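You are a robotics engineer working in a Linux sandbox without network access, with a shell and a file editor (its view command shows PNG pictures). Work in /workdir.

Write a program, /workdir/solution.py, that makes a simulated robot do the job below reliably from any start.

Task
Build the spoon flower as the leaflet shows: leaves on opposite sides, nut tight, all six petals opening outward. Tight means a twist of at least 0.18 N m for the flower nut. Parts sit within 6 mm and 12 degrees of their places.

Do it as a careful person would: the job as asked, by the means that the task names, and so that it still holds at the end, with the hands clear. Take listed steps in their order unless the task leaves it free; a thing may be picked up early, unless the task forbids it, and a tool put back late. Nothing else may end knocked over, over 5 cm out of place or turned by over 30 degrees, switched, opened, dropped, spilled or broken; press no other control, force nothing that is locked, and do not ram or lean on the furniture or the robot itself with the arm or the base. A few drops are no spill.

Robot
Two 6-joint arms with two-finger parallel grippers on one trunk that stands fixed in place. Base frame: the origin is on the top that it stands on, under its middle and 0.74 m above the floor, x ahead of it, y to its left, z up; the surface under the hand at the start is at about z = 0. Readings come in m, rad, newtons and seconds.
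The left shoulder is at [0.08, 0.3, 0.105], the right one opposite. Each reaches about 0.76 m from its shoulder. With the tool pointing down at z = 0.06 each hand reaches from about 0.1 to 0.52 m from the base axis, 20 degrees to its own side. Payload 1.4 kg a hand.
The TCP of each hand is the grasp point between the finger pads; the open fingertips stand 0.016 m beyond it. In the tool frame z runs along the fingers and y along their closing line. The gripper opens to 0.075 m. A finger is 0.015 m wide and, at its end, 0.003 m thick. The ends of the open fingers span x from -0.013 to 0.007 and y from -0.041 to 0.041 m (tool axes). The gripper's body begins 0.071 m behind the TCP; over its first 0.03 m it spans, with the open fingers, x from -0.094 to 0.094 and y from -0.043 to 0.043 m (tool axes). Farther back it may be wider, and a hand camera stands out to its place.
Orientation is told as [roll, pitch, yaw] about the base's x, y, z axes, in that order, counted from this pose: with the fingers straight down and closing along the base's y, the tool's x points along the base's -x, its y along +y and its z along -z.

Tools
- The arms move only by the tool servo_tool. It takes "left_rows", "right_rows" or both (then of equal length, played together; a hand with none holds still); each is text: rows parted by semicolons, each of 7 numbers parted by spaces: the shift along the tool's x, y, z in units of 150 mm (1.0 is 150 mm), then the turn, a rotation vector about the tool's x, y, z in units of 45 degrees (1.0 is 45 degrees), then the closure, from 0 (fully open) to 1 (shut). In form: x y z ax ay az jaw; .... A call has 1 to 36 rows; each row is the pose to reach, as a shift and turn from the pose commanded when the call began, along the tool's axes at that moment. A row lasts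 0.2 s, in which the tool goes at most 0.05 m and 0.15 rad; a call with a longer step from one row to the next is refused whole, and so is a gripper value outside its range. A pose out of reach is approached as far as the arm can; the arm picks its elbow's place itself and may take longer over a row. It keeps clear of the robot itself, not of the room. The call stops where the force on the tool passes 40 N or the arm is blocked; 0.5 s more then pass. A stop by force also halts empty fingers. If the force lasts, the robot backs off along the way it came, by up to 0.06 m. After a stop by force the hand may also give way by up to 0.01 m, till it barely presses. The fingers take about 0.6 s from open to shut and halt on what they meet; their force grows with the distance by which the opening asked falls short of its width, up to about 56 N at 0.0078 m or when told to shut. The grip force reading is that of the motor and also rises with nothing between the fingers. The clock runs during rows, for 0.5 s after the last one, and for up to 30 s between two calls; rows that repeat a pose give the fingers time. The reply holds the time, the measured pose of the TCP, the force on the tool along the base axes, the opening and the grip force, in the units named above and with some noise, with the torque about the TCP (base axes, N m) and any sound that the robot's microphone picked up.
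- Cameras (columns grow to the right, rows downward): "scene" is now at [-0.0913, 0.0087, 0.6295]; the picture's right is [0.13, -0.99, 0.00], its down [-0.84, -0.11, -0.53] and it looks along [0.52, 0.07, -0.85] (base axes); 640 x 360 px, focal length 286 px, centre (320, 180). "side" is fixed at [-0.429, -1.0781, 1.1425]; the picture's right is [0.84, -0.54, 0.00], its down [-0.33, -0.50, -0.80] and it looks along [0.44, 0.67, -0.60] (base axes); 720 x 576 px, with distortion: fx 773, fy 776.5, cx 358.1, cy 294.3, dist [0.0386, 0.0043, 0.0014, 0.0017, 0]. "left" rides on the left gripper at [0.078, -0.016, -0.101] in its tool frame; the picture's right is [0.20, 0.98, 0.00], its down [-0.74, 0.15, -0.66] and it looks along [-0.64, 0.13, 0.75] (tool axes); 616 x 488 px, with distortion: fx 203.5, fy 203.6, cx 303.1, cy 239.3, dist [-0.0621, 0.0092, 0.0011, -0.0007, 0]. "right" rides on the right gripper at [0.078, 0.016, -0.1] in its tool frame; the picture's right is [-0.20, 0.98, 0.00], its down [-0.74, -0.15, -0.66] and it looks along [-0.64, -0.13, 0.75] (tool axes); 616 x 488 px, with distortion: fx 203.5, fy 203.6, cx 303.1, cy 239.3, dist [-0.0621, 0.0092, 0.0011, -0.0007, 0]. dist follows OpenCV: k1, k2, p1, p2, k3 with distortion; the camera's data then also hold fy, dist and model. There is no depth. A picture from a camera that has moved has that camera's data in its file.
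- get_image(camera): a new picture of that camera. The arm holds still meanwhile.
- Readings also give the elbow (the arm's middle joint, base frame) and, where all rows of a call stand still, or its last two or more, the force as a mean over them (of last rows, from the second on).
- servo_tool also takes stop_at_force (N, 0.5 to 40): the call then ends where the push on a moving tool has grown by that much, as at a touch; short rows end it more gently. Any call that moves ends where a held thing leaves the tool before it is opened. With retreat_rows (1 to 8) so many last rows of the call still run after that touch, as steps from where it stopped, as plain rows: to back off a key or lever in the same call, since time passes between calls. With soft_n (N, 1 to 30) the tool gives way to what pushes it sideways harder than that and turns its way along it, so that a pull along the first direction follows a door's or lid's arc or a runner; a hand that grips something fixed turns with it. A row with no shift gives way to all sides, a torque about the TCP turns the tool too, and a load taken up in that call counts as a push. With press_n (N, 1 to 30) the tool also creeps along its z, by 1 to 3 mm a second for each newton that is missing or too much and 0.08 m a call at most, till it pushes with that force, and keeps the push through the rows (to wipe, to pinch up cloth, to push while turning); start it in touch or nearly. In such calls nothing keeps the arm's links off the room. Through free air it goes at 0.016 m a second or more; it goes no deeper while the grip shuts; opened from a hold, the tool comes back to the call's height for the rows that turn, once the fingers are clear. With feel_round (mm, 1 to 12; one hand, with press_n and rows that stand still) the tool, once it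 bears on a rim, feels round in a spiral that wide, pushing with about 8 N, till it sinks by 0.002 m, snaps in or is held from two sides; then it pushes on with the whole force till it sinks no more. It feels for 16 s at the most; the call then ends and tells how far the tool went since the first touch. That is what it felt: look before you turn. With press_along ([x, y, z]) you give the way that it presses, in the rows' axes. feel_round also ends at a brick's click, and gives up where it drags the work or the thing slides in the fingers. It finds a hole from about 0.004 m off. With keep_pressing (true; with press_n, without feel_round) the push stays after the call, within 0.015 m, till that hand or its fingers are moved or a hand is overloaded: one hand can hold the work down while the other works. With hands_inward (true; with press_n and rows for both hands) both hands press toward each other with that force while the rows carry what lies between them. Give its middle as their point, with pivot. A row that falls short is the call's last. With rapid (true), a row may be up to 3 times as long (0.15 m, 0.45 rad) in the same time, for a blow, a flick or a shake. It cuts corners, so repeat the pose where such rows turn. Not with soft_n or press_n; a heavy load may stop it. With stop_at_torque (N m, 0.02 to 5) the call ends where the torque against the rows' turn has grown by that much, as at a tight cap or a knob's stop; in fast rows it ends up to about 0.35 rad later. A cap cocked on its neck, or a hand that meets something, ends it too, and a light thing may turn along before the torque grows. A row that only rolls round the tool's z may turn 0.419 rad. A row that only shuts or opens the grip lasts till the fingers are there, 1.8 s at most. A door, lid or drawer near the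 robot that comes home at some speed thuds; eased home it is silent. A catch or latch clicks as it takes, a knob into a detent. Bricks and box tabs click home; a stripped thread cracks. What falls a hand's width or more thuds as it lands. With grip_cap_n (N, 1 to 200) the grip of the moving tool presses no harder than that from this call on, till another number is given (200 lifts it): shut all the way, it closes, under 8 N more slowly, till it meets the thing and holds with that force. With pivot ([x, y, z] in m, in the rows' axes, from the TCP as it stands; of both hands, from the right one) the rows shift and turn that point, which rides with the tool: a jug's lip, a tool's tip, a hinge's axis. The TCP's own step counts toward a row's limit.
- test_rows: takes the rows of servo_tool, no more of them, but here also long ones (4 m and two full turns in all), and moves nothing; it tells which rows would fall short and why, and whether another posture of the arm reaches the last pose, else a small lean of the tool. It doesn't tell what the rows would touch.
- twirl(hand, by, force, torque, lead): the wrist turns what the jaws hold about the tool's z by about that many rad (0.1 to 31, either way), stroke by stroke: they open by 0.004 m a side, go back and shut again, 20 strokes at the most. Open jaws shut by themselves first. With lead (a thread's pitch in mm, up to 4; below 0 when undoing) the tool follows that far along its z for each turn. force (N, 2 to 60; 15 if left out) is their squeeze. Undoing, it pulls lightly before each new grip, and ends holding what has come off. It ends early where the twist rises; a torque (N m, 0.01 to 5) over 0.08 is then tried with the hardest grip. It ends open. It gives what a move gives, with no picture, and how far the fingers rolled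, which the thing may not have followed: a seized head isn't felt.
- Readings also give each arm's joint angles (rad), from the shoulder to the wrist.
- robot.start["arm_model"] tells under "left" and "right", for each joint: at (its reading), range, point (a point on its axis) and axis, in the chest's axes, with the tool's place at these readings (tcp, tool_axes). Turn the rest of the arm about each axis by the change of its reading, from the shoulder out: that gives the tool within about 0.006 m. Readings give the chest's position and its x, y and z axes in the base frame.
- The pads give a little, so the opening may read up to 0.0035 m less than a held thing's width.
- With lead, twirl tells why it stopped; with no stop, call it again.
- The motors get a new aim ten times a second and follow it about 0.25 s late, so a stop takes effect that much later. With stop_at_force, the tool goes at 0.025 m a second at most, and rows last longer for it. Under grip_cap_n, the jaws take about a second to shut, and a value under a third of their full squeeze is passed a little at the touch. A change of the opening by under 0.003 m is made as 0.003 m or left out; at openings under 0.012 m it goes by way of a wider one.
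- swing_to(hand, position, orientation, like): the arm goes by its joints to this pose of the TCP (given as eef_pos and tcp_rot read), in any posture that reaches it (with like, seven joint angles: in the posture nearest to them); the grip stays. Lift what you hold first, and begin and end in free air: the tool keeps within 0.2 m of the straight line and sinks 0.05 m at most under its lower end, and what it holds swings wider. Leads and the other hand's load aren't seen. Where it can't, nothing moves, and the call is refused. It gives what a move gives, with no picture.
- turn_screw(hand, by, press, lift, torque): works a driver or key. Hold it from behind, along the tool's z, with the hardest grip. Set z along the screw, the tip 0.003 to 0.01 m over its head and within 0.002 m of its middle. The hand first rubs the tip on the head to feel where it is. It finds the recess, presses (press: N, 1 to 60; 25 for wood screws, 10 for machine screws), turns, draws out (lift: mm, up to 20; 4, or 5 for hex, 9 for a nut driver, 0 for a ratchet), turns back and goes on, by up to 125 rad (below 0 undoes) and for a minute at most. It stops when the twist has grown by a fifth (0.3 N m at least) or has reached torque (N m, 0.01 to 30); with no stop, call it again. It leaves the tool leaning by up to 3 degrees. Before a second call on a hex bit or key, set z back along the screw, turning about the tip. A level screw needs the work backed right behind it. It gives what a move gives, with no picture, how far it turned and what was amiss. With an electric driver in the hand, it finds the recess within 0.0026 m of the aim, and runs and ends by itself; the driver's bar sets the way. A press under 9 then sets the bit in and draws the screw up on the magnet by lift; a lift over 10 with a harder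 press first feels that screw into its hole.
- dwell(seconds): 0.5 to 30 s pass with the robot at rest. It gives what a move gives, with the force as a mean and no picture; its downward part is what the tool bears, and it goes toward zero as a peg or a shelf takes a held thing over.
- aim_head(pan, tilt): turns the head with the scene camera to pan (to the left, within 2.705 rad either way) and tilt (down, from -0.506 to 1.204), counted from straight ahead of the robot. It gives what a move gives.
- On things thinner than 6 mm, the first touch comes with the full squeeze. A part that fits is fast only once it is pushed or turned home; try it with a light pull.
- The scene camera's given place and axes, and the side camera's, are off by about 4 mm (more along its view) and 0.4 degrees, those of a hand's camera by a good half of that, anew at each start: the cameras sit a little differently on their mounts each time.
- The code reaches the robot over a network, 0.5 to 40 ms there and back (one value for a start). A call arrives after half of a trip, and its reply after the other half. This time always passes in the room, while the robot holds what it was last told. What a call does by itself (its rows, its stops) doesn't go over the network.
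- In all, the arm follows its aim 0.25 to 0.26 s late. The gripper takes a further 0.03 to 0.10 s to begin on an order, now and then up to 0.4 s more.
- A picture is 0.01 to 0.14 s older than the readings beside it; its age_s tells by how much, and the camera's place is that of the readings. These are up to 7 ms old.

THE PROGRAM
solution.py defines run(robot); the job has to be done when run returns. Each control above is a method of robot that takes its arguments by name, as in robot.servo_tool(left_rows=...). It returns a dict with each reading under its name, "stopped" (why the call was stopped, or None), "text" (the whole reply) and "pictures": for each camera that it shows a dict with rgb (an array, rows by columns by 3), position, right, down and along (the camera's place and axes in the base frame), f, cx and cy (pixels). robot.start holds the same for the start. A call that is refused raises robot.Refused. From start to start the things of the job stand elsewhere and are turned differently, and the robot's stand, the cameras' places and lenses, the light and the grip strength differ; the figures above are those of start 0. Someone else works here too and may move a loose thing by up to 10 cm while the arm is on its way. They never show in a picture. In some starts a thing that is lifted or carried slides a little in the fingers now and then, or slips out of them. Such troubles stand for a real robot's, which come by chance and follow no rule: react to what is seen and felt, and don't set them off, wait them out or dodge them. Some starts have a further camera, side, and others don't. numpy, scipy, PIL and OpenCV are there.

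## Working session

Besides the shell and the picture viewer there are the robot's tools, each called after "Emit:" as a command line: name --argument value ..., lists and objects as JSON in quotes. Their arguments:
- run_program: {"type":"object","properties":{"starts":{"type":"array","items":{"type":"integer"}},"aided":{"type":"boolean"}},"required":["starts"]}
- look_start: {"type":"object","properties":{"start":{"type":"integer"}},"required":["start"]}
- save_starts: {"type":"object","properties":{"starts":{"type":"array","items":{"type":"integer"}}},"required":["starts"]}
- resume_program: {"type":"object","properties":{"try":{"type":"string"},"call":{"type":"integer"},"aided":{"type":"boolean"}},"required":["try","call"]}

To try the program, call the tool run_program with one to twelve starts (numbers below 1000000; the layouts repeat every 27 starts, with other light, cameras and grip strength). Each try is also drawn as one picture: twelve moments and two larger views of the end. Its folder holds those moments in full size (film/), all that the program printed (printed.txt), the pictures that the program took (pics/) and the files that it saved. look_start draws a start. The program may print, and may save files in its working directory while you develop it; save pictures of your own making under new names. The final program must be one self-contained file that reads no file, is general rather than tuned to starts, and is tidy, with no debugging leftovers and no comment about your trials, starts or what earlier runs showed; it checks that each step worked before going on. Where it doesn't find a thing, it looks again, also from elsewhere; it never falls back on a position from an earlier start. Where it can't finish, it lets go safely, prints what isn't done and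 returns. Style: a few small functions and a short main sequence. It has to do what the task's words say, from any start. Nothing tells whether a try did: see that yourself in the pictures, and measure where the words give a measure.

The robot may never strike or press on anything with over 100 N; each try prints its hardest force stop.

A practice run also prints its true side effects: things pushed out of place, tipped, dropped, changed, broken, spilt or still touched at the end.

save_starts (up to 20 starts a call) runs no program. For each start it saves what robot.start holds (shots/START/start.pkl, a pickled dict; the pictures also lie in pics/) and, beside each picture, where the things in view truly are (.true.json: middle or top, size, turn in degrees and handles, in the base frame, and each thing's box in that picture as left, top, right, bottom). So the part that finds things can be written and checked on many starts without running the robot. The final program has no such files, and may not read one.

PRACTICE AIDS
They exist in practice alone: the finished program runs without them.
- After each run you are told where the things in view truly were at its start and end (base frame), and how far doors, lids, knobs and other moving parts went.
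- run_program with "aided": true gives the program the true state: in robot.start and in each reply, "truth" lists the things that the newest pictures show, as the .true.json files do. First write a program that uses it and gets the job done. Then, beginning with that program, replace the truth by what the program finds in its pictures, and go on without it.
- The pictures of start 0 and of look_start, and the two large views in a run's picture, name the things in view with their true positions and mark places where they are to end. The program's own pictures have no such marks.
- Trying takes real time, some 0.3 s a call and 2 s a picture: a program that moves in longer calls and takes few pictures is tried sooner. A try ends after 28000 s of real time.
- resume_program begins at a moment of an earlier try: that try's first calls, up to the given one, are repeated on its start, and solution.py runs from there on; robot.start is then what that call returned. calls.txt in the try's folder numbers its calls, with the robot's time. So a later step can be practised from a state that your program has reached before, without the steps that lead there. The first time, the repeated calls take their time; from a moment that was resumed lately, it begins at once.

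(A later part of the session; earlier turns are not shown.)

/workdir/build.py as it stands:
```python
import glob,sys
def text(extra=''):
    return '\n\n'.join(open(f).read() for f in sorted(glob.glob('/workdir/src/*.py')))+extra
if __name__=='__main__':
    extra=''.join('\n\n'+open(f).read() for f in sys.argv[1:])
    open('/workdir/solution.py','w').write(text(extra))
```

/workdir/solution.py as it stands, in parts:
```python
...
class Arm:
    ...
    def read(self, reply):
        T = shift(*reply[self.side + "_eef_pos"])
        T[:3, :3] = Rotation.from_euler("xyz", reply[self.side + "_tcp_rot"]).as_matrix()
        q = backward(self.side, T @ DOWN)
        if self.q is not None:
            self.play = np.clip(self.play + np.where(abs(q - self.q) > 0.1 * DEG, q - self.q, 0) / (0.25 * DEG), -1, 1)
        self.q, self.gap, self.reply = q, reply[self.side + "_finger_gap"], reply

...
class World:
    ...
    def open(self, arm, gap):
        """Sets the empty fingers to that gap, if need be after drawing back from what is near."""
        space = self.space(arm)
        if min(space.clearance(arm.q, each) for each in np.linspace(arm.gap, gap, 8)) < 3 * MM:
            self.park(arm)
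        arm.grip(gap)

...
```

```bash
cd /workdir && ls && wc -l src/* && cat x3.py && cat x1.py && cat dev2.py
```

```text
__pycache__
b_camera_sift.py
ba.py
build.py
cal0.pkl
cal25.pkl
core.py
crops.py
data.py
dev.py
dev2.py
dither.pkl
e1.py
e2.py
e3.py
e4.py
e5.py
e6.py
ed.py
err25.pkl
fiterr.py
free0.pkl
free25.pkl
grip_view.py
kin.py
lg.sh
lib0.py
mock.py
mock2.py
mock3.py
mock4.py
mocks.sh
mont.py
o1.txt
o2.txt
old
old_views.py
pics
plot.py
pulse.pkl
recut.py
runs
selfcol.pkl
shapefit.py
shots
show.py
solution.py
src
start0
stats.py
t1.py
t10.py
t11.py
t12.py
t13.py
t14.py
t15.py
t16.py
t17.py
t18.py
t19.py
t2.py
t20.py
t21.py
t22.py
t23.py
t24.py
t25.py
t26.py
t27.py
t28.py
t29.py
t3.py
t30.py
t31.py
t32.py
t33.py
t34.py
t35.py
t36.py
t37.py
t4.py
t40.py
t41.py
t42.py
t43.py
t44.py
t45.py
t46.py
t47.py
t48.py
t49.py
t5.py
t50.py
t51.py
t52.py
t53.py
t54.py
t55.py
t56.py
t57.py
t58.py
t59.py
t6.py
t60.py
t61.py
t62.py
t63.py
t64.py
t65.py
t66.py
t67.py
t7.py
t70.py
t71.py
t72.py
t73.py
t74.py
t75.py
t8.py
t9.py
truth.py
v
var1.py
var2.py
var3.py
var4.py
variants.py
viz.py
x1.py
x2.py
x3.py
x_petal046.py
xlib.py
   145 src/a_base.py
    95 src/b_camera.py
   137 src/c_shapes.py
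   167 src/d_fit.py
   132 src/e_arm.py
   148 src/f_room.py
   140 src/g_world.py
   151 src/h_grasp.py
   214 src/i_find.py
   274 src/j_survey.py
   209 src/k_pick.py
   302 src/l_mount.py
    55 src/m_main.py
  2169 total
START=int(os.getcwd().split('start')[1].split('/')[0]) if 'start' in os.getcwd() else 0
_grip=Arm.grip
def told(w,what):
    v=w.look(w.left); p=LAST['p']; t=[t for t in w.robot.truth if NAME.get(t['name'])=='petal']; t=min(t,key=lambda t:norm(t['centre']-w.left.pose[:3,3]),default=None)
    log('   TOLD',what,v.n,'gap',round(w.left.gap/MM,1),t and (t['centre'],t['yaw'],t['tilt']),'force',w.left.reply['left_contact_force'])
def _gr(s,gap,force=200):
    if not gap: told(WORLD[0],'before')
    _grip(s,gap,force)
    if not gap: told(WORLD[0],'after')
Arm.grip=_gr
_ways=ways_to_move
def build(w):
    global ways_to_move
    p=LAST['p']=min(w.loose('petal'),key=lambda p:norm(p.middle-[.465,.606,0]))
    log('WAYS',[(round(c.width/MM),round(c.best/MM,1)) for a,c in _ways(w,p) if c.best>-1])
    want=0.0055 if START//27%2 else 0.037
    ways_to_move=lambda *a:[x for x in _ways(*a) if abs(x[1].width-want)<1e-4]
    try:
        relocate(w,p,w.left,grasps('petal')[0]); told(w,'put'); log('believed',p.middle,heading(p.T[:3,0])/DEG)
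        ways_to_move=_ways
        pick_up(w,w.left,p,from_above('petal',58,grasps('petal')[0])); put_away(w,w.left)
    except Failed as e: log('EXP failed',e); told(w,'end')
    raise Stop()
TROUBLES=[]
_survey=survey
def survey(world):
    _survey(world); kinds=[STEPS[s][0] for s in world.to_do()]
    for kind in set(kinds):
        if len(world.loose(kind))<kinds.count(kind): log('MISSING',kind,kinds.count(kind)-len(world.loose(kind)))
_free=free_hands
def free_hands(world):
    TROUBLES.append(1)
    if len(TROUBLES)>11: raise Stop()
    _free(world)
def loud(name):
    g=globals()[name]
    def h(*a):
        try: return g(*a)
        except Failed: raise
        except Exception: log(traceback.format_exc()); raise
    globals()[name]=h
for _n in 'survey','build','free_hands','wake': loud(_n)
_run=run
def run(robot):
    try: _run(robot)
    except Stop: print('dev stop')
    except Exception: log(traceback.format_exc()); print('CRASH')
    dump('end'); log('END',sorted(WORLD[0].built),WORLD[0].tight,'cpu',round(time.process_time()),'MB',__import__('resource').getrusage(0).ru_maxrss//1024)
"""dev harness, appended to the program for aided runs"""
import sys,pickle,os,time,traceback; sys.path.insert(0,'/workdir')
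np.set_printoptions(precision=2,suppress=True,linewidth=200)
NAME={'stem sleeve':'sleeve','spoon leaf':'leaf','petal holder':'holder','centre disc':'disc','flower nut':'nut','spoon petal':'petal','flower stand':'stand','stem parts board':'stem board','petal board':'petal board'}
REC=[];TRUTH={};T0=time.time();LOG=open('log.txt','w',buffering=1); NCALL=[0]; WORLD=[]; LAST={}; U6=np.array([MM]*3+[DEG]*3); FITS=[]
def log(*a): print(f'{time.time()-T0:5.0f} c{NCALL[0]} v{len(REC)}',*a,file=LOG)
LIMIT=5600
class Stop(BaseException): pass
class Spy:
    def __init__(s,r): s.r=r
    def __getattr__(s,k):
        f=getattr(s.r,k)
        if not callable(f) or k=='Refused': return f
        def g(**a):
            NCALL[0]+=1
            if time.time()-T0>LIMIT: raise Stop()
            r=f(**a); LAST[k]=r
            if k=='get_image':
                s.truth=r.get('truth',[])
                for t in s.truth: TRUTH[t['name'],tuple(t['centre'])]=dict(t,n=len(REC))
            elif r.get('stopped') or any('out of reach' in key for key in r):
                log('STOP',k,r.get('stopped'),{key:r[key] for key in r if 'reach' in key or 'force' in key or 'torque' in key},[x.q/DEG for x in WORLD[0].arms] if WORLD else '')
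                pickle.dump((a,{key:r[key] for key in r if key!='pictures'},[x.command for x in WORLD[0].arms] if WORLD else None),open(f'stop{NCALL[0]}.pkl','wb'))
            return r
        return g
_init=View.__init__
def _hook(s,p,a,b):
    _init(s,p,a,b); s.n=len(REC); REC.append(1)
    pickle.dump((dict(p,rgb=cv2.imencode('.png',p['rgb'])[1]),a and (a.side,a.play.copy(),a.gap),b,a and a.errors,WORLD and state(WORLD[0],False)),open(f'view{s.n}.pkl','wb'))
View.__init__=_hook
_winit=World.__init__
def _whook(s,robot): _winit(s,Spy(robot)); WORLD[:]=[s]
World.__init__=_whook
def safe(f,*a,**k):
    try: f and f(*a,**k)
    except Exception as e: log('hook error',repr(e),traceback.extract_tb(e.__traceback__)[-1].lineno)
def around(name,before=None,after=None):
    g=globals()[name]
    def h(*a,**k):
        t=time.time(); safe(before,*a,**k)
        try: r=g(*a,**k)
        except Failed as e:
            if not hasattr(e,'told'): e.told=1; safe(dump,f'fail{NCALL[0]}'); log('FAILED in',name,e,[f.name for f in traceback.extract_tb(e.__traceback__)][1:],fits(),np.array(LAST.get('lag',[])))
            raise
        safe(after,r,time.time()-t,*a,**k); return r
    globals()[name]=h
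def after(name,f): around(name,None,f)
def state(w,full=True): return dict(errors=[a.errors for a in w.arms],end=w.end,edge=w.edge,clutter=w.clutter if full else None,parts=[(p.kind,p.T,p.score,p.arm and p.arm.side,p.hold,p.width) for p in w.parts],built=dict(w.built),tight=w.tight,truth=list(TRUTH.values()) if full else getattr(w.robot,'truth',None) if 'truth' in w.robot.__dict__ else None,views=len(REC),q=[a.q for a in w.arms],gap=[a.gap for a in w.arms],play=[a.play for a in w.arms],jaw=[a.jaw for a in w.arms],bias=[a.bias for a in w.arms],call=NCALL[0])
def dump(name): pickle.dump(state(WORLD[0]),open(f'{name}.pkl','wb'))
def restore(robot,file,AT=0):
    S=pickle.load(open(file,'rb')); w=World(robot); w.end=S['end']; w.edge=S.get('edge',w.end-0.9); w.clutter=S['clutter']; w.tight=S['tight']; w.parts=[]
    for a,e,j,b,p in zip(w.arms,S['errors'],S['jaw'],S['bias'],S['play']): a.errors,a.jaw,a.bias,a.play=e,j,b,p
    for k,T,s,side,hold,width in S['parts']:
        p=Part(k,T,s); p.arm,p.hold,p.width=side and getattr(w,side),hold,width; w.parts.append(p)
    w.stand=w.parts[0]
    for k,T in S['built'].items(): w.record(k,w.stand.T@T)
    NCALL[0]+=AT or S['call']; return w
def tr(kind,p):
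    T=[t for t in TRUTH.values() if NAME.get(t['name'])==kind]; new=[t for t in T if t['n']>=len(REC)-1 and norm(p-t['centre'])<0.03]
    return min(new or T,key=lambda t:norm(p-t['centre']),default=dict(centre=[0,0,0],yaw=0,tilt=0))
def offset(w): return (apply(w.stand.T,[0,0,0.0945])[0]-tr('stand',w.stand.T[:3,3])['centre'])
def versus(kind,T):
    m=apply(T,SHAPES[kind].points); m=apply(T,SHAPES[kind].middle)[0]; t=tr(kind,m)
    return f"true-seen {(t['centre']-m+offset(WORLD[0]))/MM} yaw {t['yaw']}/{heading(T[:3,0])/DEG:.0f} tilt {t['tilt']}/{np.arccos(T[2,2].clip(-1,1))/DEG:.1f}"
def report(w):
    off=np.mean([(p.middle-tr(p.kind,p.middle)['centre'])*[1,1,0] for p in w.parts[:3]],0); out=[]
    for p in w.parts[3:]:
        t=tr(p.kind,p.middle); out.append(f"{p.kind[:2]}{p.score*100:.0f}/{norm(p.middle-off-t['centre'])/MM:.0f}/{np.arccos(p.T[2,2].clip(-1,1))/DEG-t['tilt']:.0f}")
    return f"stand {w.stand.T[:3,3]/MM} yaw {heading(w.stand.T[:3,0])/DEG:.0f} "+' '.join(out)
def fits(n=8):
    s=' '.join(f'{x*100:.0f}' for x in FITS[-n:]); FITS.clear(); return '['+s+']'
def tilt(T): return round(float(np.arccos(-T[2,2].clip(-1,1))/DEG))
after('fit',lambda r,*a,**k:FITS.append(r[1].mean()))
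after('look_closer',lambda r,t,w,p,*a:log('   closer',' '.join(f'{v.n}{v.arm.side[0]}{norm(v.eye-p):.2f}' for v in r),round(t)))
after('find_fixtures',lambda r,t,*a:log('   fixtures',round(t)))
after('find_parts',lambda r,t,w,v,k,*a:log('   found',k,len(a[0]),np.array([p.score for p in w.loose(k)]),round(t)))
after('survey',lambda r,t,w:(log('SURVEY',report(w),round(t)),dump(f'survey{len(w.built)}')))
around('mount',lambda w,s:(dump(f'mount{s}'),log('MOUNT',s,STEPS[s][0])),lambda r,t,*a:log('  mounted',round(t)))
around('tighten',lambda w:(dump('tighten'),log('TIGHTEN')),lambda r,t,*a:log('  tight',round(t)))
around('take',lambda w,a,p,c:log('  take',a.side,p.kind,p.middle/MM,'tilt',tilt(p.T@c.poses[0]),'rel',tilt(c.poses[0]),'merit',round(c.best/MM,1)))
def _before_close(w,a,p,pose,width): FITS.clear(); LAST['T']=p.T
around('close_on',_before_close,lambda r,t,w,a,p,pose,width:log('   closed',fits(),'gap',round(a.gap/MM,1),'moved',untwist(inv(LAST['T'])@a.pose@p.hold)/U6,'miss',(p.hold@pose)[:3,3]/MM))
around('put',lambda w,a,place:log('  put',a.side,place[:3,3]/MM))
around('hand_over',lambda *a:(dump(f'over{len(WORLD[0].built)}'),log('  hand over')))
after('meeting',lambda r,t,*a:log('   meeting',round(r[0]/MM),r[1][:3,3]/MM,'rel',tilt(r[2]),r[3],round(t)))
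after('better_place',lambda r,t,*a:log('  better place',r[0].side,round(t)))
around('enter',lambda w,p,seat:(dump(f'enter{len(w.built)}'),LAST.update(seat=seat),log('  enter',w.left.q/DEG)))
def _before_measure(w,p,posts): FITS.clear(); LAST['hold']=p.hold
around('measure',_before_measure,lambda T,t,w,p,posts:log('   measure',fits(),'off',untwist(inv(rim_of(w,p.kind,LAST['seat']))@T)/U6,'hold',(untwist(inv(PAD)@p.hold@inv(LAST['hold'])@PAD)/U6).round(1),versus(p.kind,T)))
around('lower',lambda *a:LAST.pop('lag',0),lambda r,t,w,p,seat:log('  lowered',untwist(inv(seat)@w.left.pose@p.hold)/U6,np.array(LAST.pop('lag',[]))))
around('confirm',lambda *a:FITS.clear(),lambda r,t,w,s,seat:log('  confirm',s,r,fits(),untwist(inv(seat)@w.stand.T@w.built[s])/U6 if r else '',versus(STEPS[s][0],seat)))
around('inspect',lambda w,p:(FITS.clear(),LAST.update(hold=p.hold)),lambda r,t,w,p:log('  inspect',fits(9),'hold',(untwist(inv(PAD)@p.hold@inv(LAST['hold'])@PAD)/U6).round(1),versus(p.kind,w.left.pose@p.hold),round(t)))
def _put_after(r,t,w,a,place): pass
for _n in 'put_away','free_hands','review','fetch': around(_n)
_glide,_press=Arm.glide,Arm.press
def _ghook(s,start,end,*a,**k):
    _glide(s,start,end,*a,**k)
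    if sys._getframe(1).f_code.co_name in('lower',): LAST.setdefault('lag',[]).append(round((s.pose-end)[2,3]/MM,1))
def _phook(s,T,point,force):
    _press(s,T,point,force); log('     press',force,((s.pose-T)[:3,3]/MM).round(1))
Arm.glide,Arm.press=_ghook,_phook
def add_missing(w,kind,file):
    """dev: add parts that the survey missed from the truth"""
    S=pickle.load(open(file,'rb')); st=[t for t in S['truth'] if t['name']=='flower stand'][0]; off=(w.stand.T[:3,3]-st['centre'])*[1,1,0]+[0,0,1.5*MM]; known=[apply(T,SHAPES[k].middle)[0] for k,T,*_ in S['parts'] if k==kind]
    for t in S['truth']:
        if NAME.get(t['name'])==kind and all(norm(k-t['centre'])>0.015 for k in known):
            known.append(np.array(t['centre'])); w.parts.append(Part(kind,shift(*(t['centre']+off))@turn('z',t['yaw']*DEG)@turn('y',t['tilt']*DEG)@shift(*-SHAPES[kind].middle))); log('added',t['centre'])
            w.clutter=w.clutter[cKDTree(apply(w.parts[-1].T,SHAPES[kind].skin)[:,:2]).query(w.clutter[:,:2])[0]>0.015]
_send=Arm.send
def _shook(s,path,**k):
    _send(s,path,**k)
    if sys._getframe(1).f_code.co_name=='firm_stroke': LAST.setdefault('j6',[]).append(f"{abs(path[-1][5]-s.q[5])/DEG:.1f}/{s.reply[s.side+'_wrist_torque'][2]*100:.0f}")
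Arm.send=_shook
after('firm_stroke',lambda r,t,a,p,f:log('   firm',f,round(r,3),' '.join(LAST.pop('j6',[]))))
def _exam(r,t,votes,kind,place,earlier=(),rounds=1):
    if rounds>1: log('     near',kind,round(r.score,2),'err',round(norm(r.middle-tr(kind,r.middle)['centre'])/MM))
after('examine',_exam)
after('tour',lambda r,t,*a:log('   tour',len(r),round(t)))
around('bring')
```

```bash
cd /workdir && cat src/h_grasp.py
```

```text
# ---------------------------------------------------------------- choosing a grasp

PAD = shift(2 * MM, 0, 11.5 * MM)      # the spot on the finger pads that meets a part
SPARE, LIFT = 12 * MM, 35 * MM         # how much wider than a part the fingers open, and from how far they come
LEAST = -4.5 * MM                      # the clearance that has to do where nothing else works
AROUND, OVER = range(0, 360, 12), range(-180, 180, 6)
FACES = BOWLS["petal"] @ shift(12 * MM, 0, -3 * MM) @ turn("x", np.pi / 2)
# How a part is held to be mounted: its width there, the spots, and the hand's headings, tilts and best tilt.
MAIN_GRASPS = [("sleeve", 16, [shift(z=25 * MM)], AROUND, range(-36, 91, 9), 54),
               ("leaf", 18, [shift(z=6 * MM), shift(z=8.5 * MM)], (-150, -30, 30, 150), range(-55, 66, 5), 55),
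               ("holder", 47.2, [shift(z=12.5 * MM)], range(30, 360, 60), range(-35, 46, 5), 25),
               ("disc", 30, [shift(z=7.7 * MM)], AROUND, range(-32, 41, 6), 20),
               ("nut", 25, [shift(z=19 * MM)], AROUND, range(-36, 67, 6), 30),
               ("petal", 36, [shift(21.3 * MM, 0, 50.1 * MM)], (0, 180), range(-180, 180, 4), 58),
               ("petal", 7, [FACES], (0, 180), OVER, 50)]
# How it is held so that the other hand can take it over.
OTHER_GRASPS = [("sleeve", 16, [shift(z=7 * MM)], AROUND, range(90, 181, 9), 120),
                ("leaf", 6, [shift(22 * MM, 0, 9.5 * MM)], (0, 180), OVER, 150),
                ("holder", 52, [shift(z=2 * MM)], AROUND, range(135, 181, 9), 180),
                ("disc", 30, [shift(z=0.3 * MM)], AROUND, range(140, 181, 8), 180),
                ("nut", 15.6, [shift(z=5 * MM)], AROUND, range(72, 181, 9), 135),
                ("petal", 6, [shift(z=9 * MM), shift(z=19 * MM)], (0, 180), OVER, 100)]
# How it is got out of an awkward place: from any side, end to end, or askew across its neck or its bowl.
ASKEW = BOWLS["petal"] @ shift(-2 * MM) @ turn("y", -7 * DEG) @ turn("x", np.array([-12, 0, 12]) * DEG)
ODD_GRASPS = [(*row[:4], OVER[::2], 90) for row in MAIN_GRASPS + OTHER_GRASPS if row[0] != "petal"] + [
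    ("sleeve", 36, [shift(z=18 * MM) @ turn("x", np.pi / 2)], (0, 180), OVER, 90),
    ("leaf", 35.7, [BOWLS["leaf"] @ shift(-2.5 * MM)], (0, 180), OVER, 30),
    ("petal", 5.5, [shift(z=21 * MM)], range(0, 360, 9), OVER, 90)] + [
    ("petal", width, ASKEW, (-yaw, yaw, 180 - yaw, 180 + yaw), range(-54, 55, 6), 0)
    for yaw, width in ((12, 37), (25, 39.5), (36, 43), (47, 47), (60, 52))]
GRASPS = {"main": MAIN_GRASPS, "other": OTHER_GRASPS, "odd": ODD_GRASPS}


class Grasps:
    """Poses of the hand in a part's frame, the merit of each, and how wide the part is there."""

    def __init__(self, poses, merit, width):
        self.poses, self.merit, self.width = poses, merit, width

    def rated(self, room, least):
        """Those that have at least that much room, which adds to their merit; the best come first."""
        merit = self.merit + np.minimum(room, 4 * MM) + 3 * np.minimum(room - MM, 0)
        order = np.argsort(-merit)
        order = order[room[order] >= least]
        return Grasps(self.poses[order], merit[order], self.width)

    def some(self, count):
        """The best and a few others."""
        keep = np.unique(np.geomspace(1, len(self.merit), count).astype(int)) - 1 if len(self.merit) > count else slice(None)
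        return Grasps(self.poses[keep], self.merit[keep], self.width)

    @property
    def best(self):
        return self.merit.max(initial=-np.inf)


def family(kind, width, spots, yaws, tilts, best):
    poses = np.array([spot @ pointing(yaw * DEG, tilt * DEG) @ inv(PAD) for spot in spots for yaw in yaws for tilt in tilts])
    balls = carry(poses, hand_balls("left", (width + 4) * MM))
    poses = poses[(cKDTree(SHAPES[kind].skin).query(balls[..., :3])[0] - balls[..., 3]).min(1) > MM]
    return Grasps(poses, -abs(np.arccos(-poses[:, 2, 2].clip(-1, 1)) / DEG - best) * 0.05 * MM, width * MM)


@functools.cache
def grasps(kind, use="main"):
    choices = [family(*row) for row in GRASPS[use] if row[0] == kind]
    for choice in choices * (use == "odd" and kind == "petal"):     # held askew, the neck may twist and the bowl spring out
        choice.merit -= np.arccos(abs(choice.poses[:, 1, 1]).clip(max=1)) / DEG * (0.5 if choice.width > 0.01 else 0.1) * MM
    return choices


def room_along(space, stations):
    """The least clearance over stations, each a stack of hand poses and a gap. Near the joints' limits it counts less."""
    q = [space.arm.joints(poses) for poses, _ in stations]
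    ease = np.min([slack(each) for each in q], 0)
    room = np.where(ease > 3 * DEG, (ease / DEG - 2) * 0.4 * MM, -1)
    for refused in space.arm.refused:
        room[abs(np.array(q) - refused).max(-1).min(0) < 6 * DEG] = -1
    for each, (_, gap) in zip(q, stations):
        good = room >= LEAST
        if good.any():
            room[good] = np.minimum(room[good], space.clearance(each[good], gap))
    return room


def to_pick(space, T, choice, least=LEAST):
    """The grasps with which the hand can come down on a part that lies in that pose."""
    poses, width = T @ choice.poses, choice.width
    stations = [(shift(z=lift) @ poses, width + SPARE) for lift in (0, LIFT / 3, LIFT)] + [(poses, width)]
    return choice.rated(room_along(space, stations), least)


def resting(kind, pitch, askew=(0, 0, 0)):
    """The pose of a part that rests in that pitch on the bench, at the origin."""
    lean = twist(np.r_[0, 0, 0, askew]) @ turn("y", pitch * DEG)
    skin = apply(lean, SHAPES[kind].skin)
    return shift(*-skin[:, :2].mean(0), -skin[:, 2].min()) @ lean


def pitch_of(part):
    return max(KINDS[part.kind][1], key=lambda pitch: turn("y", pitch * DEG)[2, :3] @ part.T[2, :3])


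def from_above(kind, pitch, choice):
    """The grasps that keep the hand off the bench, wherever a part may lie in that pitch."""
    balls = carry(resting(kind, pitch) @ choice.poses, hand_balls("left", choice.width + SPARE))
    fingers, bulk = np.split(balls[..., 2] - balls[..., 3], [2 * len(FINGER_BALLS)], 1)
    return choice.rated(np.minimum(fingers.min(1), bulk.min(1) - 8 * MM), 1.5 * MM)


def free_places(world, space, kind, pitches, askew=0):
    """Random poses in which a part could rest on the bare bench. Later ones are more cramped, and askew by up to that angle."""
    for lean, margin in np.linspace([-0.2 * askew, 22 * MM], [askew, 8 * MM], 6000).clip(0):
        place = shift(*RNG.uniform([0.1, max(world.edge + 0.07, -0.3)], [0.5, 0.45])) @ turn("z", RNG.uniform(0, 2 * np.pi))
        place = place @ resting(kind, RNG.choice(pitches), RNG.normal(0, lean, 3))
        points = apply(place, SHAPES[kind].skin[::10])
        if points[:, 1].max() < space.end - 0.05 and min(space.tree.query(points)[0].min(), off_boxes(points @ np.eye(3, 4), FEET)) > margin:
            yield place


def ways_to_move(world, part, later=False):
    """Each arm with the grasps in which it can pick the part up; odd ones only if the others have no room."""
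    spaces, ways = [world.space(arm, [part], alone=True, later=later) for arm in world.arms], []
    for use in GRASPS:
        if use != "odd" or max(choice.best for _, choice in ways) < -3 * MM:
            ways += [(space.arm, to_pick(space, part.T, choice).some(30)) for space in spaces for choice in grasps(part.kind, use)]
    return ways


def ease(world, part, later=False):
    return max(choice.best for _, choice in ways_to_move(world, part, later))


def better_place(world, part, taker, wanted, later):
    """An arm, its grasps and a place to put the part, from where the taker can pick it up as wanted, now or later."""
    spaces = {arm: world.space(arm, [part], alone=True, later=later) for arm in world.arms}
    ways, found = ways_to_move(world, part), []
    enough = min(0, max(choice.best for _, choice in ways)) - 0.02
    for count, place in enumerate(free_places(world, spaces[taker], part.kind, [pitch_of(part)])):
        after, fall = to_pick(spaces[taker], place, wanted.some(30), MM).best, 6 * MM * (count % 3 == 0)
        place = shift(z=fall) @ place       # not every grasp leaves the room to set it right down
        for arm, choice in ways:
            if choice.best > -1 and (after > -1 or count % 10 == 0):
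                there = to_pick(spaces[arm], place, choice)
                merit = there.best + max(after, -0.05) - norm(place[:2, 3] - [0.25, 0]) / 100 - 1.5 * fall
                found += [(merit, arm, there, place)] * len(there.poses[:1])
        if count > 60 and sum(merit > enough for merit, *_ in found) > 8:
            break
    if not found:
        raise Failed(f"no way to move a {part.kind}")
    return max(found, key=first)[1:]
```

```bash
cd /workdir && cat src/k_pick.py && cat t75.py && cat t74.py
```

```text
# ---------------------------------------------------------------- picking parts up

FORCE, UP, BACK = 40, shift(z=LIFT), shift(z=-LIFT)


def grips(arm, width):
    return -4.5 * MM < arm.gap - width < 2.5 * MM


def check_hold(arm, part):
    if part.arm is not arm or not grips(arm, part.width):
        raise Failed(f"the {part.kind} is not in the {arm.side} hand as it should be")


def close_on(world, arm, part, pose, width):
    """From close by, looks whether the part is still there, and shuts the hand on it in that pose."""
    start, giver = arm.pose, part.arm
    arm.settle(start, 1.5 * MM)
    screens = [(hand_solids(giver.gap), giver.pose)] if giver else []
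    spread = [3 * MM] * 3 + [3 * DEG] * 3 if giver else [4 * MM, 4 * MM, 1.5 * MM, 1e-4, 1e-4, 8 * DEG]
    views, frame = [world.look(arm)], shift(*part.middle)
    T, met = max((fit(part.shape, part.T, views, spread, reaches + (4, 3, 2, 2, 1.5), screens, frame=frame)
                  for reaches in ((), (14, 8))), key=lambda each: each[1].mean())
    if met.mean() < 0.25:
        raise Failed(f"the {part.kind} is no longer where it was")
    goal = T @ pose
    near = shift(*unit((start - part.T @ pose)[:3, 3]) * 9 * MM) @ goal
    arm.glide(start, near, 4 * MM)
    arm.settle(near, 1.2 * MM, 5)
    arm.glide(near, goal)
    if norm((arm.pose - goal)[:3, 3]) > 2 * MM:
        arm.settle(goal, 2 * MM, 4)
    x, _, z = (inv(arm.pose) @ goal)[:3, 3]
    arm.grip(0, 200 if part.kind == "petal" else FORCE)
    if grips(arm, width) or not giver:
        part.arm, part.hold, part.width = arm, shift(x, 0, z) @ inv(pose), width
    check_hold(arm, part)


def take(world, arm, part, choice):
    """Picks a part off the bench with the best of these grasps."""
    goal = part.T @ choice.poses[0]
    world.open(arm, choice.width + SPARE)
    world.make_room(arm, goal)
    world.move(arm, UP @ goal)
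    arm.settle(UP @ goal, 1.5 * MM)
    close_on(world, arm, part, choice.poses[0], choice.width)
    arm.glide(arm.pose, shift(z=0.045) @ goal, 8 * MM)
    check_hold(arm, part)


def put(world, arm, place):
    """Sets the part that the arm holds down on the bench in that pose."""
    part = world.held(arm)
    goal = shift(z=0.5 * MM) @ place @ inv(part.hold)
    world.make_room(arm, goal)
    world.move(arm, UP @ goal)
    arm.settle(UP @ goal, 1.5 * MM)
    arm.glide(UP @ goal, goal, 3 * MM)
    part.arm, part.T = None, shift(*(arm.pose - goal)[:2, 3], -apply(place, part.shape.skin)[:, 2].min()) @ place
    arm.grip(part.width + SPARE)
    arm.glide(goal, UP @ goal, 8 * MM)


def relocate(world, part, taker, wanted, later=False):
    helper, choice, place = better_place(world, part, taker, wanted, later)
    take(world, helper, part, choice)
    put(world, helper, place)


def pick_up(world, arm, part, wanted):
    """Picks a part up with one of the wanted grasps; if need be, it is first put in a better place."""
    for _ in range(3):
        choice = to_pick(world.space(arm, [part], alone=True), part.T, wanted, MM)
        if len(choice.poses):
            return take(world, arm, part, choice)
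        relocate(world, part, arm, wanted)
    raise Failed(f"the {part.kind} cannot be picked up as it has to be")


@functools.cache
def offers():
    """Easy poses of the right hand between the two arms."""
    batches = (forward("right", q[slack(q) > 15 * DEG]) for q in RNG.uniform(LOW, HIGH, (20, 20000, 6)))
    return np.concatenate([poses[(abs(poses[:, :3, 3] - [0.28, 0, 0.21]) < [0.17, 0.3, 0.13]).all(1)] for poses in batches])


def beside(pose, width, wanted):
    """The wanted grasps that the left hand can take while the right one holds the part in that pose."""
    left, right = hand_balls("left", wanted.width + SPARE), hand_balls("right", width + SPARE)
    for balls in left, right:
        balls[2 * len(FINGER_BALLS):, 3] += 6 * MM
    room = apart(carry(wanted.poses, left), carry(pose, right)) - 3 * MM
    reached = (slack(backward("left", offers()[:300, None] @ inv(pose) @ wanted.poses)) > 15 * DEG).mean(0)
    return wanted.rated(np.minimum(room, (reached - 0.015) * 0.1), 0)


def meeting(world, part, wanted):
    """The best pose in which the right hand can hold the part out: its merit, the pose, and the left hand's grasp and width."""
    T, which = RNG.choice(offers(), 20000) @ part.hold, RNG.integers(len(wanted.poses), size=20000)
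    hands = [(world.right, T @ inv(part.hold), part.width + SPARE), (world.left, T @ wanted.poses[which], wanted.width + SPARE)]
    good = np.flatnonzero(slack(world.left.joints(hands[1][1])) > 10 * DEG)[:500]
    room, bodies = [], []
    for arm, poses, gap in hands:
        stations = [(poses[good], gap), (poses[good] @ BACK, gap)]
        room.append(room_along(world.space(arm, [part], alone=True), stations))
        pieces = [body(arm, arm.joints(poses), gap) for poses, _ in stations]
        balls = np.concatenate([each for hand, links in pieces for each in (hand, links + BERTH)], 1)
        bodies.append(balls[:, balls[0, :, 3] > 0.012])
    room = np.min(room + [apart(*bodies) - 10 * MM], 0)
    fall = T[good, 2, 3] + 3 * (world.edge + 0.15 - T[good, 1, 3]).clip(0)      # better low and over the mapped bench
    merit = np.minimum(room, 12 * MM) + wanted.merit[which[good]] - fall / 50 - (room < 2 * MM)
    best = good[merit.argmax()]
    return merit.max(), T[best], wanted.poses[which[best]], wanted.width


def hand_over(world, part, wishes):
    """Passes a part from the right hand to the left one."""
    left, right = world.arms
    wishes = [beside(inv(part.hold), part.width, wanted) for wanted in wishes]
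    merit, T, pose, width = max((meeting(world, part, wanted) for wanted in wishes if len(wanted.poses)), key=first, default=[-1] * 4)
    if merit < -0.5:
        raise Failed(f"no room to hand the {part.kind} over")
    world.open(left, width + SPARE)
    giving, gap = T @ inv(part.hold), part.width + SPARE
    world.move(right, giving)
    right.settle(giving, 1.5 * MM)
    part.T = right.pose @ part.hold
    world.follow(left, left.joints(part.T @ pose @ BACK))
    left.settle(part.T @ pose @ BACK, 1.5 * MM)
    close_on(world, left, part, pose, width)
    right.grip(gap)
    right.glide(giving, giving @ BACK, 6 * MM)


def swung(T, pad, degrees):
    """The poses of a held part that has swung between the pads."""
    return pad @ turn("y", np.array(degrees) * DEG) @ inv(pad) @ T


def inspect(world, part):
    """Shows the part in the left hand to the right camera from several sides, to learn how it lies between the pads."""
    left, right = world.arms
    mirror = np.diag([1, -1, 1, 1])
    poses = RNG.choice(mirror @ offers() @ mirror, 400)
    middles = apply(poses @ part.hold, part.shape.middle)[:, 0]
    room = world.space(left, alone=True).clearance(left.joints(poses), left.gap, part.load())
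    pose = poses[(5 * np.minimum(room, 0.03) - norm(middles - [0.25, max(world.edge + 0.15, -0.1), 0.08], axis=1)).argmax()]
    world.move(left, pose)
    left.settle(pose, 1)
    views, T = [world.look(left)], left.pose @ part.hold
    for _ in range(3):
        post = viewpoint(world.space(right), apply(T, part.shape.middle)[0], [view.eye for view in views], (0.2, 1), 0.04)[1]
        with contextlib.suppress(Blocked):
            if post is not None:
                world.follow(right, right.joints(post))
                views.append(world.look(right))
    pad = left.pose @ PAD
    options = dict(views=views, spread=[2 * MM] * 3 + [6 * DEG] * 3, reaches=(8, 5, 5, 4, 3, 2, 2, 1.5, 1.5),
                   screens=[(hand_solids(left.gap), left.pose)], frame=pad)
    T = best_fit(part.shape, swung(T, pad, range(-48, 49, 12)), **options)[0]
    T, met = search(part.shape, T, **options)
    if met.mean() < 0.35:
        raise Failed(f"the {part.kind} is not seen in the left hand")
    part.hold = inv(left.pose) @ T


@functools.lru_cache(8)
def first_grasp(world, kind, pitch, wanted):
    """The arm that is to pick a part up, and its grasps: the left one if it can at once hold it as wanted."""
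    choice = from_above(kind, pitch, wanted)
    if len(choice.poses):
        return world.left, choice
    choice = from_above(kind, pitch, grasps(kind, "other")[0])
    fitting = np.array([beside(pose, choice.width, wanted).best for pose in choice.poses]).clip(min=-1)
    return world.right, choice.rated(fitting - fitting.max(initial=-0.5) + 4 * MM, 0)


def fetch(world, kind, wishes, may_turn=True):
    """Gets the handiest part of that kind into the left hand, held as in one of the wishes. If need be, it is first turned over."""
    plans = []
    for part in world.loose(kind):
        spaces, movable = {arm: world.space(arm, [part], alone=True) for arm in world.arms}, ease(world, part)
        for wanted in wishes:
            arm, choice = first_grasp(world, kind, pitch_of(part), wanted)
            if len(choice.poses):
                merit = max(to_pick(spaces[arm], part.T, choice, MM).best, movable - 0.05, -1) + wanted.best
                plans.append((merit - 0.06 * (arm is world.right), part, arm, choice))
    if not plans and may_turn:
        fetch(world, kind, [from_above(kind, KINDS[kind][1][0], choice) for choice in grasps(kind)], False)
        put_away(world, world.left)
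        return fetch(world, kind, wishes, False)
    if not plans:
        raise Failed(f"there is no {kind} that can be taken")
    _, part, arm, choice = max(plans, key=first)
    pick_up(world, arm, part, choice)
    if arm is world.right:
        hand_over(world, part, wishes)
    return part


def put_away(world, arm):
    """Sets down what the arm still holds, wherever there is room."""
    part = world.held(arm)
    space, held = world.space(arm, alone=True), Grasps(inv(part.hold)[None], np.zeros(1), part.width)
    for place in free_places(world, space, part.kind, KINDS[part.kind][1][:1], 1.5):
        if to_pick(space, place, held, 1.5 * MM).best > -1:
            return put(world, arm, place)
    raise Failed(f"no place for the {part.kind}")
from show import *
for f in sys.argv[1:]:
    w=restore(f); p=min(w.parts[3:],key=lambda p:norm(p.middle-[.465,.606,0]))
    for k in range(3):
        a,c,place=better_place(w,p,w.left,grasps('petal')[0],False); print(a.side,c.width,c.best/MM,round(np.arccos(abs(c.poses[0,1,1]))/DEG),round(np.arccos(-(p.T@c.poses[0])[2,2])/DEG),(place[:3,3]/MM).round())
from t40 import *
exec(open('t58.py').read().split('w=restore')[0].split('\n',1)[1])
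for f in sys.argv[1:]:
    w=restore(f); p=min(w.parts[3:],key=lambda p:norm(p.middle-[.465,.606,0])); w.parts=w.parts[:3]+[p]
    print(f,'end',w.end,(p.middle/MM).round(1),np.arccos(p.T[2,2])/DEG,heading(p.T[:3,2])/DEG,p.score,ease(w,p)/MM)
    arm=w.left; sp=w.space(arm,[p],alone=True)
    for ch in grasps(p.kind)+grasps(p.kind,'other')+grasps(p.kind,'odd'):
        c=to_pick(sp,p.T,ch)
        for i in range(min(len(c.poses),6 if ch.width<0.01 else 1)):
            P=p.T@c.poses[i]; C=np.min([comps2(sp,arm.joints(shift(z=l)@P),ch.width+SPARE) for l in (0,LIFT/3,LIFT)],0)
            print('  ',round(ch.width/MM,1),round(c.merit[i]/MM,1),'bulk links guard linkT inside fing slack',(C/MM).clip(-99,99).round(),'ask',round(np.arccos(abs(c.poses[i,1,1]))/DEG),'tilt',round(np.arccos(-P[2,2])/DEG),'q',(arm.joints(P)/DEG).round())
```

```bash
cd /workdir && cat src/m_main.py && cat src/g_world.py
```

```text
# ---------------------------------------------------------------- the job

def review(world, steps):
    """Looks which of these steps are done."""
    for step in steps:
        confirm(world, step, world.stand.T @ world.built[step] if step in world.built else world.seat(step))


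def free_hands(world):
    """Sets down what the hands still hold and draws them back."""
    for arm in world.arms:
        part, gripping = world.held(arm), arm.jaw == 1 and arm.gap > 1.2 * MM
        if part and not gripping:
            world.parts.remove(part)
        elif gripping and not part:
            arm.grip(arm.gap + SPARE / 2)
            arm.glide(arm.pose, arm.pose @ BACK, 5 * MM)
    for arm in filter(world.held, world.arms):
        put_away(world, arm)
    for arm in world.arms:
        world.park(arm)


def build(world):
    """Takes the steps that are left, in the leaflet's order."""
    if LEAF not in world.built:
        choose_sides(world)
    review(world, [step for step in world.to_do()[:1] if missing(world, STEPS[step][0])])     # its part may be on already
    for part in world.parts[len(FIXTURES):]:
        if ease(world, part, later=True) < min(ease(world, part) - MM, -2 * MM):    # the flower would shut it off
            relocate(world, part, world.left, grasps(part.kind)[0], later=True)
    for step in range(len(STEPS)):
        if step not in world.built:
            mount(world, step)
        if step == NUT and not world.tight:
            tighten(world)
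    review(world, range(NUT + 1, len(STEPS) - 1))


def run(robot):
    world, progress = World(robot), [0]
    while world.to_do() and progress.count(max(progress)) <= 6:     # it gives up after six rounds that get no further
        try:
            if world.end is None:
                wake(world)
            free_hands(world)
            survey(world)
            build(world)
        except Exception as trouble:        # whatever it was, a new look at the bench is the way on
            print(f"Trouble: {trouble}.")
        progress.append(len(world.built))
        free_hands(world)
    undone = [f"{STEPS[step][0]} (step {step + 1})" for step in world.to_do()] + ["tightening the nut"] * (not world.tight)
    print("Not done: " + ", ".join(undone) if undone else "The flower is built.")
# ---------------------------------------------------------------- what is known of the bench

FOLDED = np.array([0, -20, 75, 80, 0, 0]) * DEG
FIXTURES = "stand", "stem board", "petal board"
# The steps of the leaflet: the part, its height on the stand in mm and its turn in degrees.
STEPS = [("sleeve", 20, 0), ("leaf", 56, 0), ("sleeve", 68, 0), ("leaf", 104, 180), ("sleeve", 116, 0), ("holder", 152, 0),
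         ("disc", 170, 0), ("nut", 185, 0)] + [("petal", 156.8, yaw) for yaw in (0, 120, 240, 60, 300, 180)]
LEAF, HOLDER, NUT = 1, 5, 7


def taken_up(y, height):
    """Boxes around what may stand on the bench right of that y: low things, ones of that height and, at the back, leaflets."""
    return [[(x, -2, 0), (2, y, top)] for x, top in ((0.13, 0.045), (0.26, height), (0.54, 0.28))]


class Part:
    def __init__(self, kind, T, score=1.0):
        self.kind, self.shape, self.T, self.score = kind, SHAPES[kind], T, score
        self.arm, self.hold, self.width = None, None, None
        self.spread = np.array([0.03, 0.03, 1e-4, 1e-4, 1e-4, 0.2] if kind in FIXTURES else [5 * MM] * 3 + [0.1] * 3)

    @property
    def middle(self):
        return apply(self.T, self.shape.middle)[0]

    def load(self):
        """Balls that cover the part, in the frame of the hand that holds it."""
        points = apply(self.hold, thin(self.shape.skin, 5 * MM))
        return np.c_[points, np.full(len(points), MM)]


class World:
    def __init__(self, robot):
        self.robot, self.left, self.right = robot, Arm(robot, "left"), Arm(robot, "right")
        self.left.other, self.right.other = self.right, self.left
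        self.arms, self.parts, self.lacking = (self.left, self.right), [], False    # whether a part has been looked for in vain
        self.end, self.edge = None, None                        # the y of the bench's left end, and down to which y it is mapped
        self.built, self.tight = {}, False                      # for each step done, its part's pose on the stand
        self.stand = Part("stand", turn("z", -np.pi / 2))       # its x is the way that the first leaf points
        self.clutter, self.unseen = np.array([[0, 0, -1.0]]), []    # points on other things; boxes that are not yet looked into

    def look(self, arm=None):
        """A picture by the arm's camera, or else by the head's."""
        camera, balls = arm.side if arm else "scene", [np.r_[np.minimum(TRUNK, [9, 9, 9, 45 * MM]), POSTS]]
        for each in self.arms:
            hand, links = body(each, each.q, each.gap)
            balls += [links + [0, 0, 0, 10 * MM]] + ([] if each is arm else [hand + [0, 0, 0, 3 * MM]])
        return View(self.robot.get_image(camera=camera)["pictures"][camera], arm, np.vstack(balls))

    def loose(self, kind):
        return [part for part in self.parts if part.kind == kind]

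    def to_do(self):
        return [step for step in range(len(STEPS)) if step not in self.built]

    def seat(self, step):
        """Where the part of a step belongs."""
        kind, height, yaw = STEPS[step]
        if kind == "petal":
            holder = self.built.get(HOLDER, np.eye(4))
            return self.stand.T @ turn("z", heading(holder[:3, 0]) + yaw * DEG) @ shift(21 * MM, 0, height * MM)
        return self.stand.T @ turn("z", yaw * DEG) @ shift(z=height * MM)

    def record(self, step, T):
        """Notes that the part of a step sits on the stand in that pose, or for None that it does not."""
        self.built.pop(step, None)
        if T is not None:
            self.built[step] = inv(self.stand.T) @ T
        self.stand.shape = SHAPES["stand"]
        for k, pose in self.built.items():
            self.stand.shape = self.stand.shape.joined(SHAPES[STEPS[k][0]], pose)

    def held(self, arm):
        return next((part for part in self.parts if part.arm is arm), None)

    def space(self, arm, without=(), alone=False, later=False):
        """The arm's free space. Alone, the other arm is taken to be parked; later, the flower to be finished."""
        for part in self.parts:
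            if part.arm:
                part.T = part.arm.pose @ part.hold
        things = [part for part in self.parts if part.arm is not arm and part not in without]
        things += [Part(STEPS[step][0], self.seat(step)) for step in self.to_do() if later]
        points = np.vstack([self.clutter] + [apply(part.T, part.shape.skin) for part in things])
        return Space(arm, self.folded(arm.other)[0] if alone else arm.other.q, points, self.unseen + self.room(), self.end)

    def room(self):
        """Boxes around the timber rack past the bench's end and its bracket, and around all that is never looked at."""
        x = self.stand.T[0, 3]
        return [[(-2, self.end + 0.045, 0.205), (2, 2, 2)], [(x + 0.13, self.end + 0.017, 0.16), (x + 0.178, 2, 0.21)],
                [(-2, -2, -2), (-0.35, 2, 2)], [(-2, -2, -2), (2, -0.8, 2)]] + taken_up(self.edge, 0.195)

    def follow(self, arm, goal):
        """Takes the arm to these joint angles along a free way."""
        part, space = self.held(arm), self.space(arm)
        load = part and part.load()
        for q in space.route(arm.q, goal, arm.gap, load):
            arm.travel(q, functools.partial(space.clearance, gap=arm.gap, load=load))

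    def make_room(self, arm, poses):
        """Sends the other arm off if it is in the way of these hand poses."""
        q, part = arm.joints(poses), self.held(arm)
        with_it, alone = (self.space(arm, alone=alone).clearance(q, arm.gap, part and part.load()) for alone in (False, True))
        if (with_it < np.minimum(alone, 10 * MM)).any():
            self.park(arm.other)

    def move(self, arm, T):
        """Takes the hand to a pose, if need be after sending the other arm off."""
        self.make_room(arm, T)
        try:
            self.follow(arm, arm.joints(T))
        except Blocked:
            self.park(arm.other)
            self.follow(arm, arm.joints(T))

    def open(self, arm, gap):
        """Sets the empty fingers to that gap, if need be after drawing back from what is near."""
        space = self.space(arm)
        if min(space.clearance(arm.q, each) for each in np.linspace(arm.gap, gap, 8)) < 3 * MM:
            self.park(arm)
        arm.grip(gap)

    def folded(self, arm):
        """Joint angles for parking. The first are turned away from the other arm as far as the bench's end allows."""
        away, sign = (np.clip((self.end - 0.345) / 0.22, 0, 0.44), 1) if arm is self.left else (0.44, -1)
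        return FOLDED + np.outer([away, 0.17, 0, -0.17], [sign, 0, 0, 0, 0, 0])

    def fold(self, arm):
        folded = self.folded(arm)
        self.follow(arm, folded[np.minimum(self.space(arm).clearance(folded, arm.gap), 0.02).argmax()])

    def park(self, arm):
        """Folds the arm up. If the other one hems it in and is itself in free air, that goes first."""
        other, part = arm.other, self.held(arm.other)
        try:
            self.fold(arm)
        except Blocked:
            if part and self.space(other).clearance(other.q, other.gap, part.load()) < 4 * MM:
                raise
            self.fold(other)
            self.fold(arm)
```

```bash
cd /workdir && python3 build.py dev2.py x3.py x1.py && python3 -c "import ast;ast.parse(open('solution.py').read())" && ls runs | tail -12
```

```text
058_start131
058_start134
059_start131
060_start135
060_start136
060_start137
060_start140
060_start141
060_start142
060_start146
060_start154
060_start157
```

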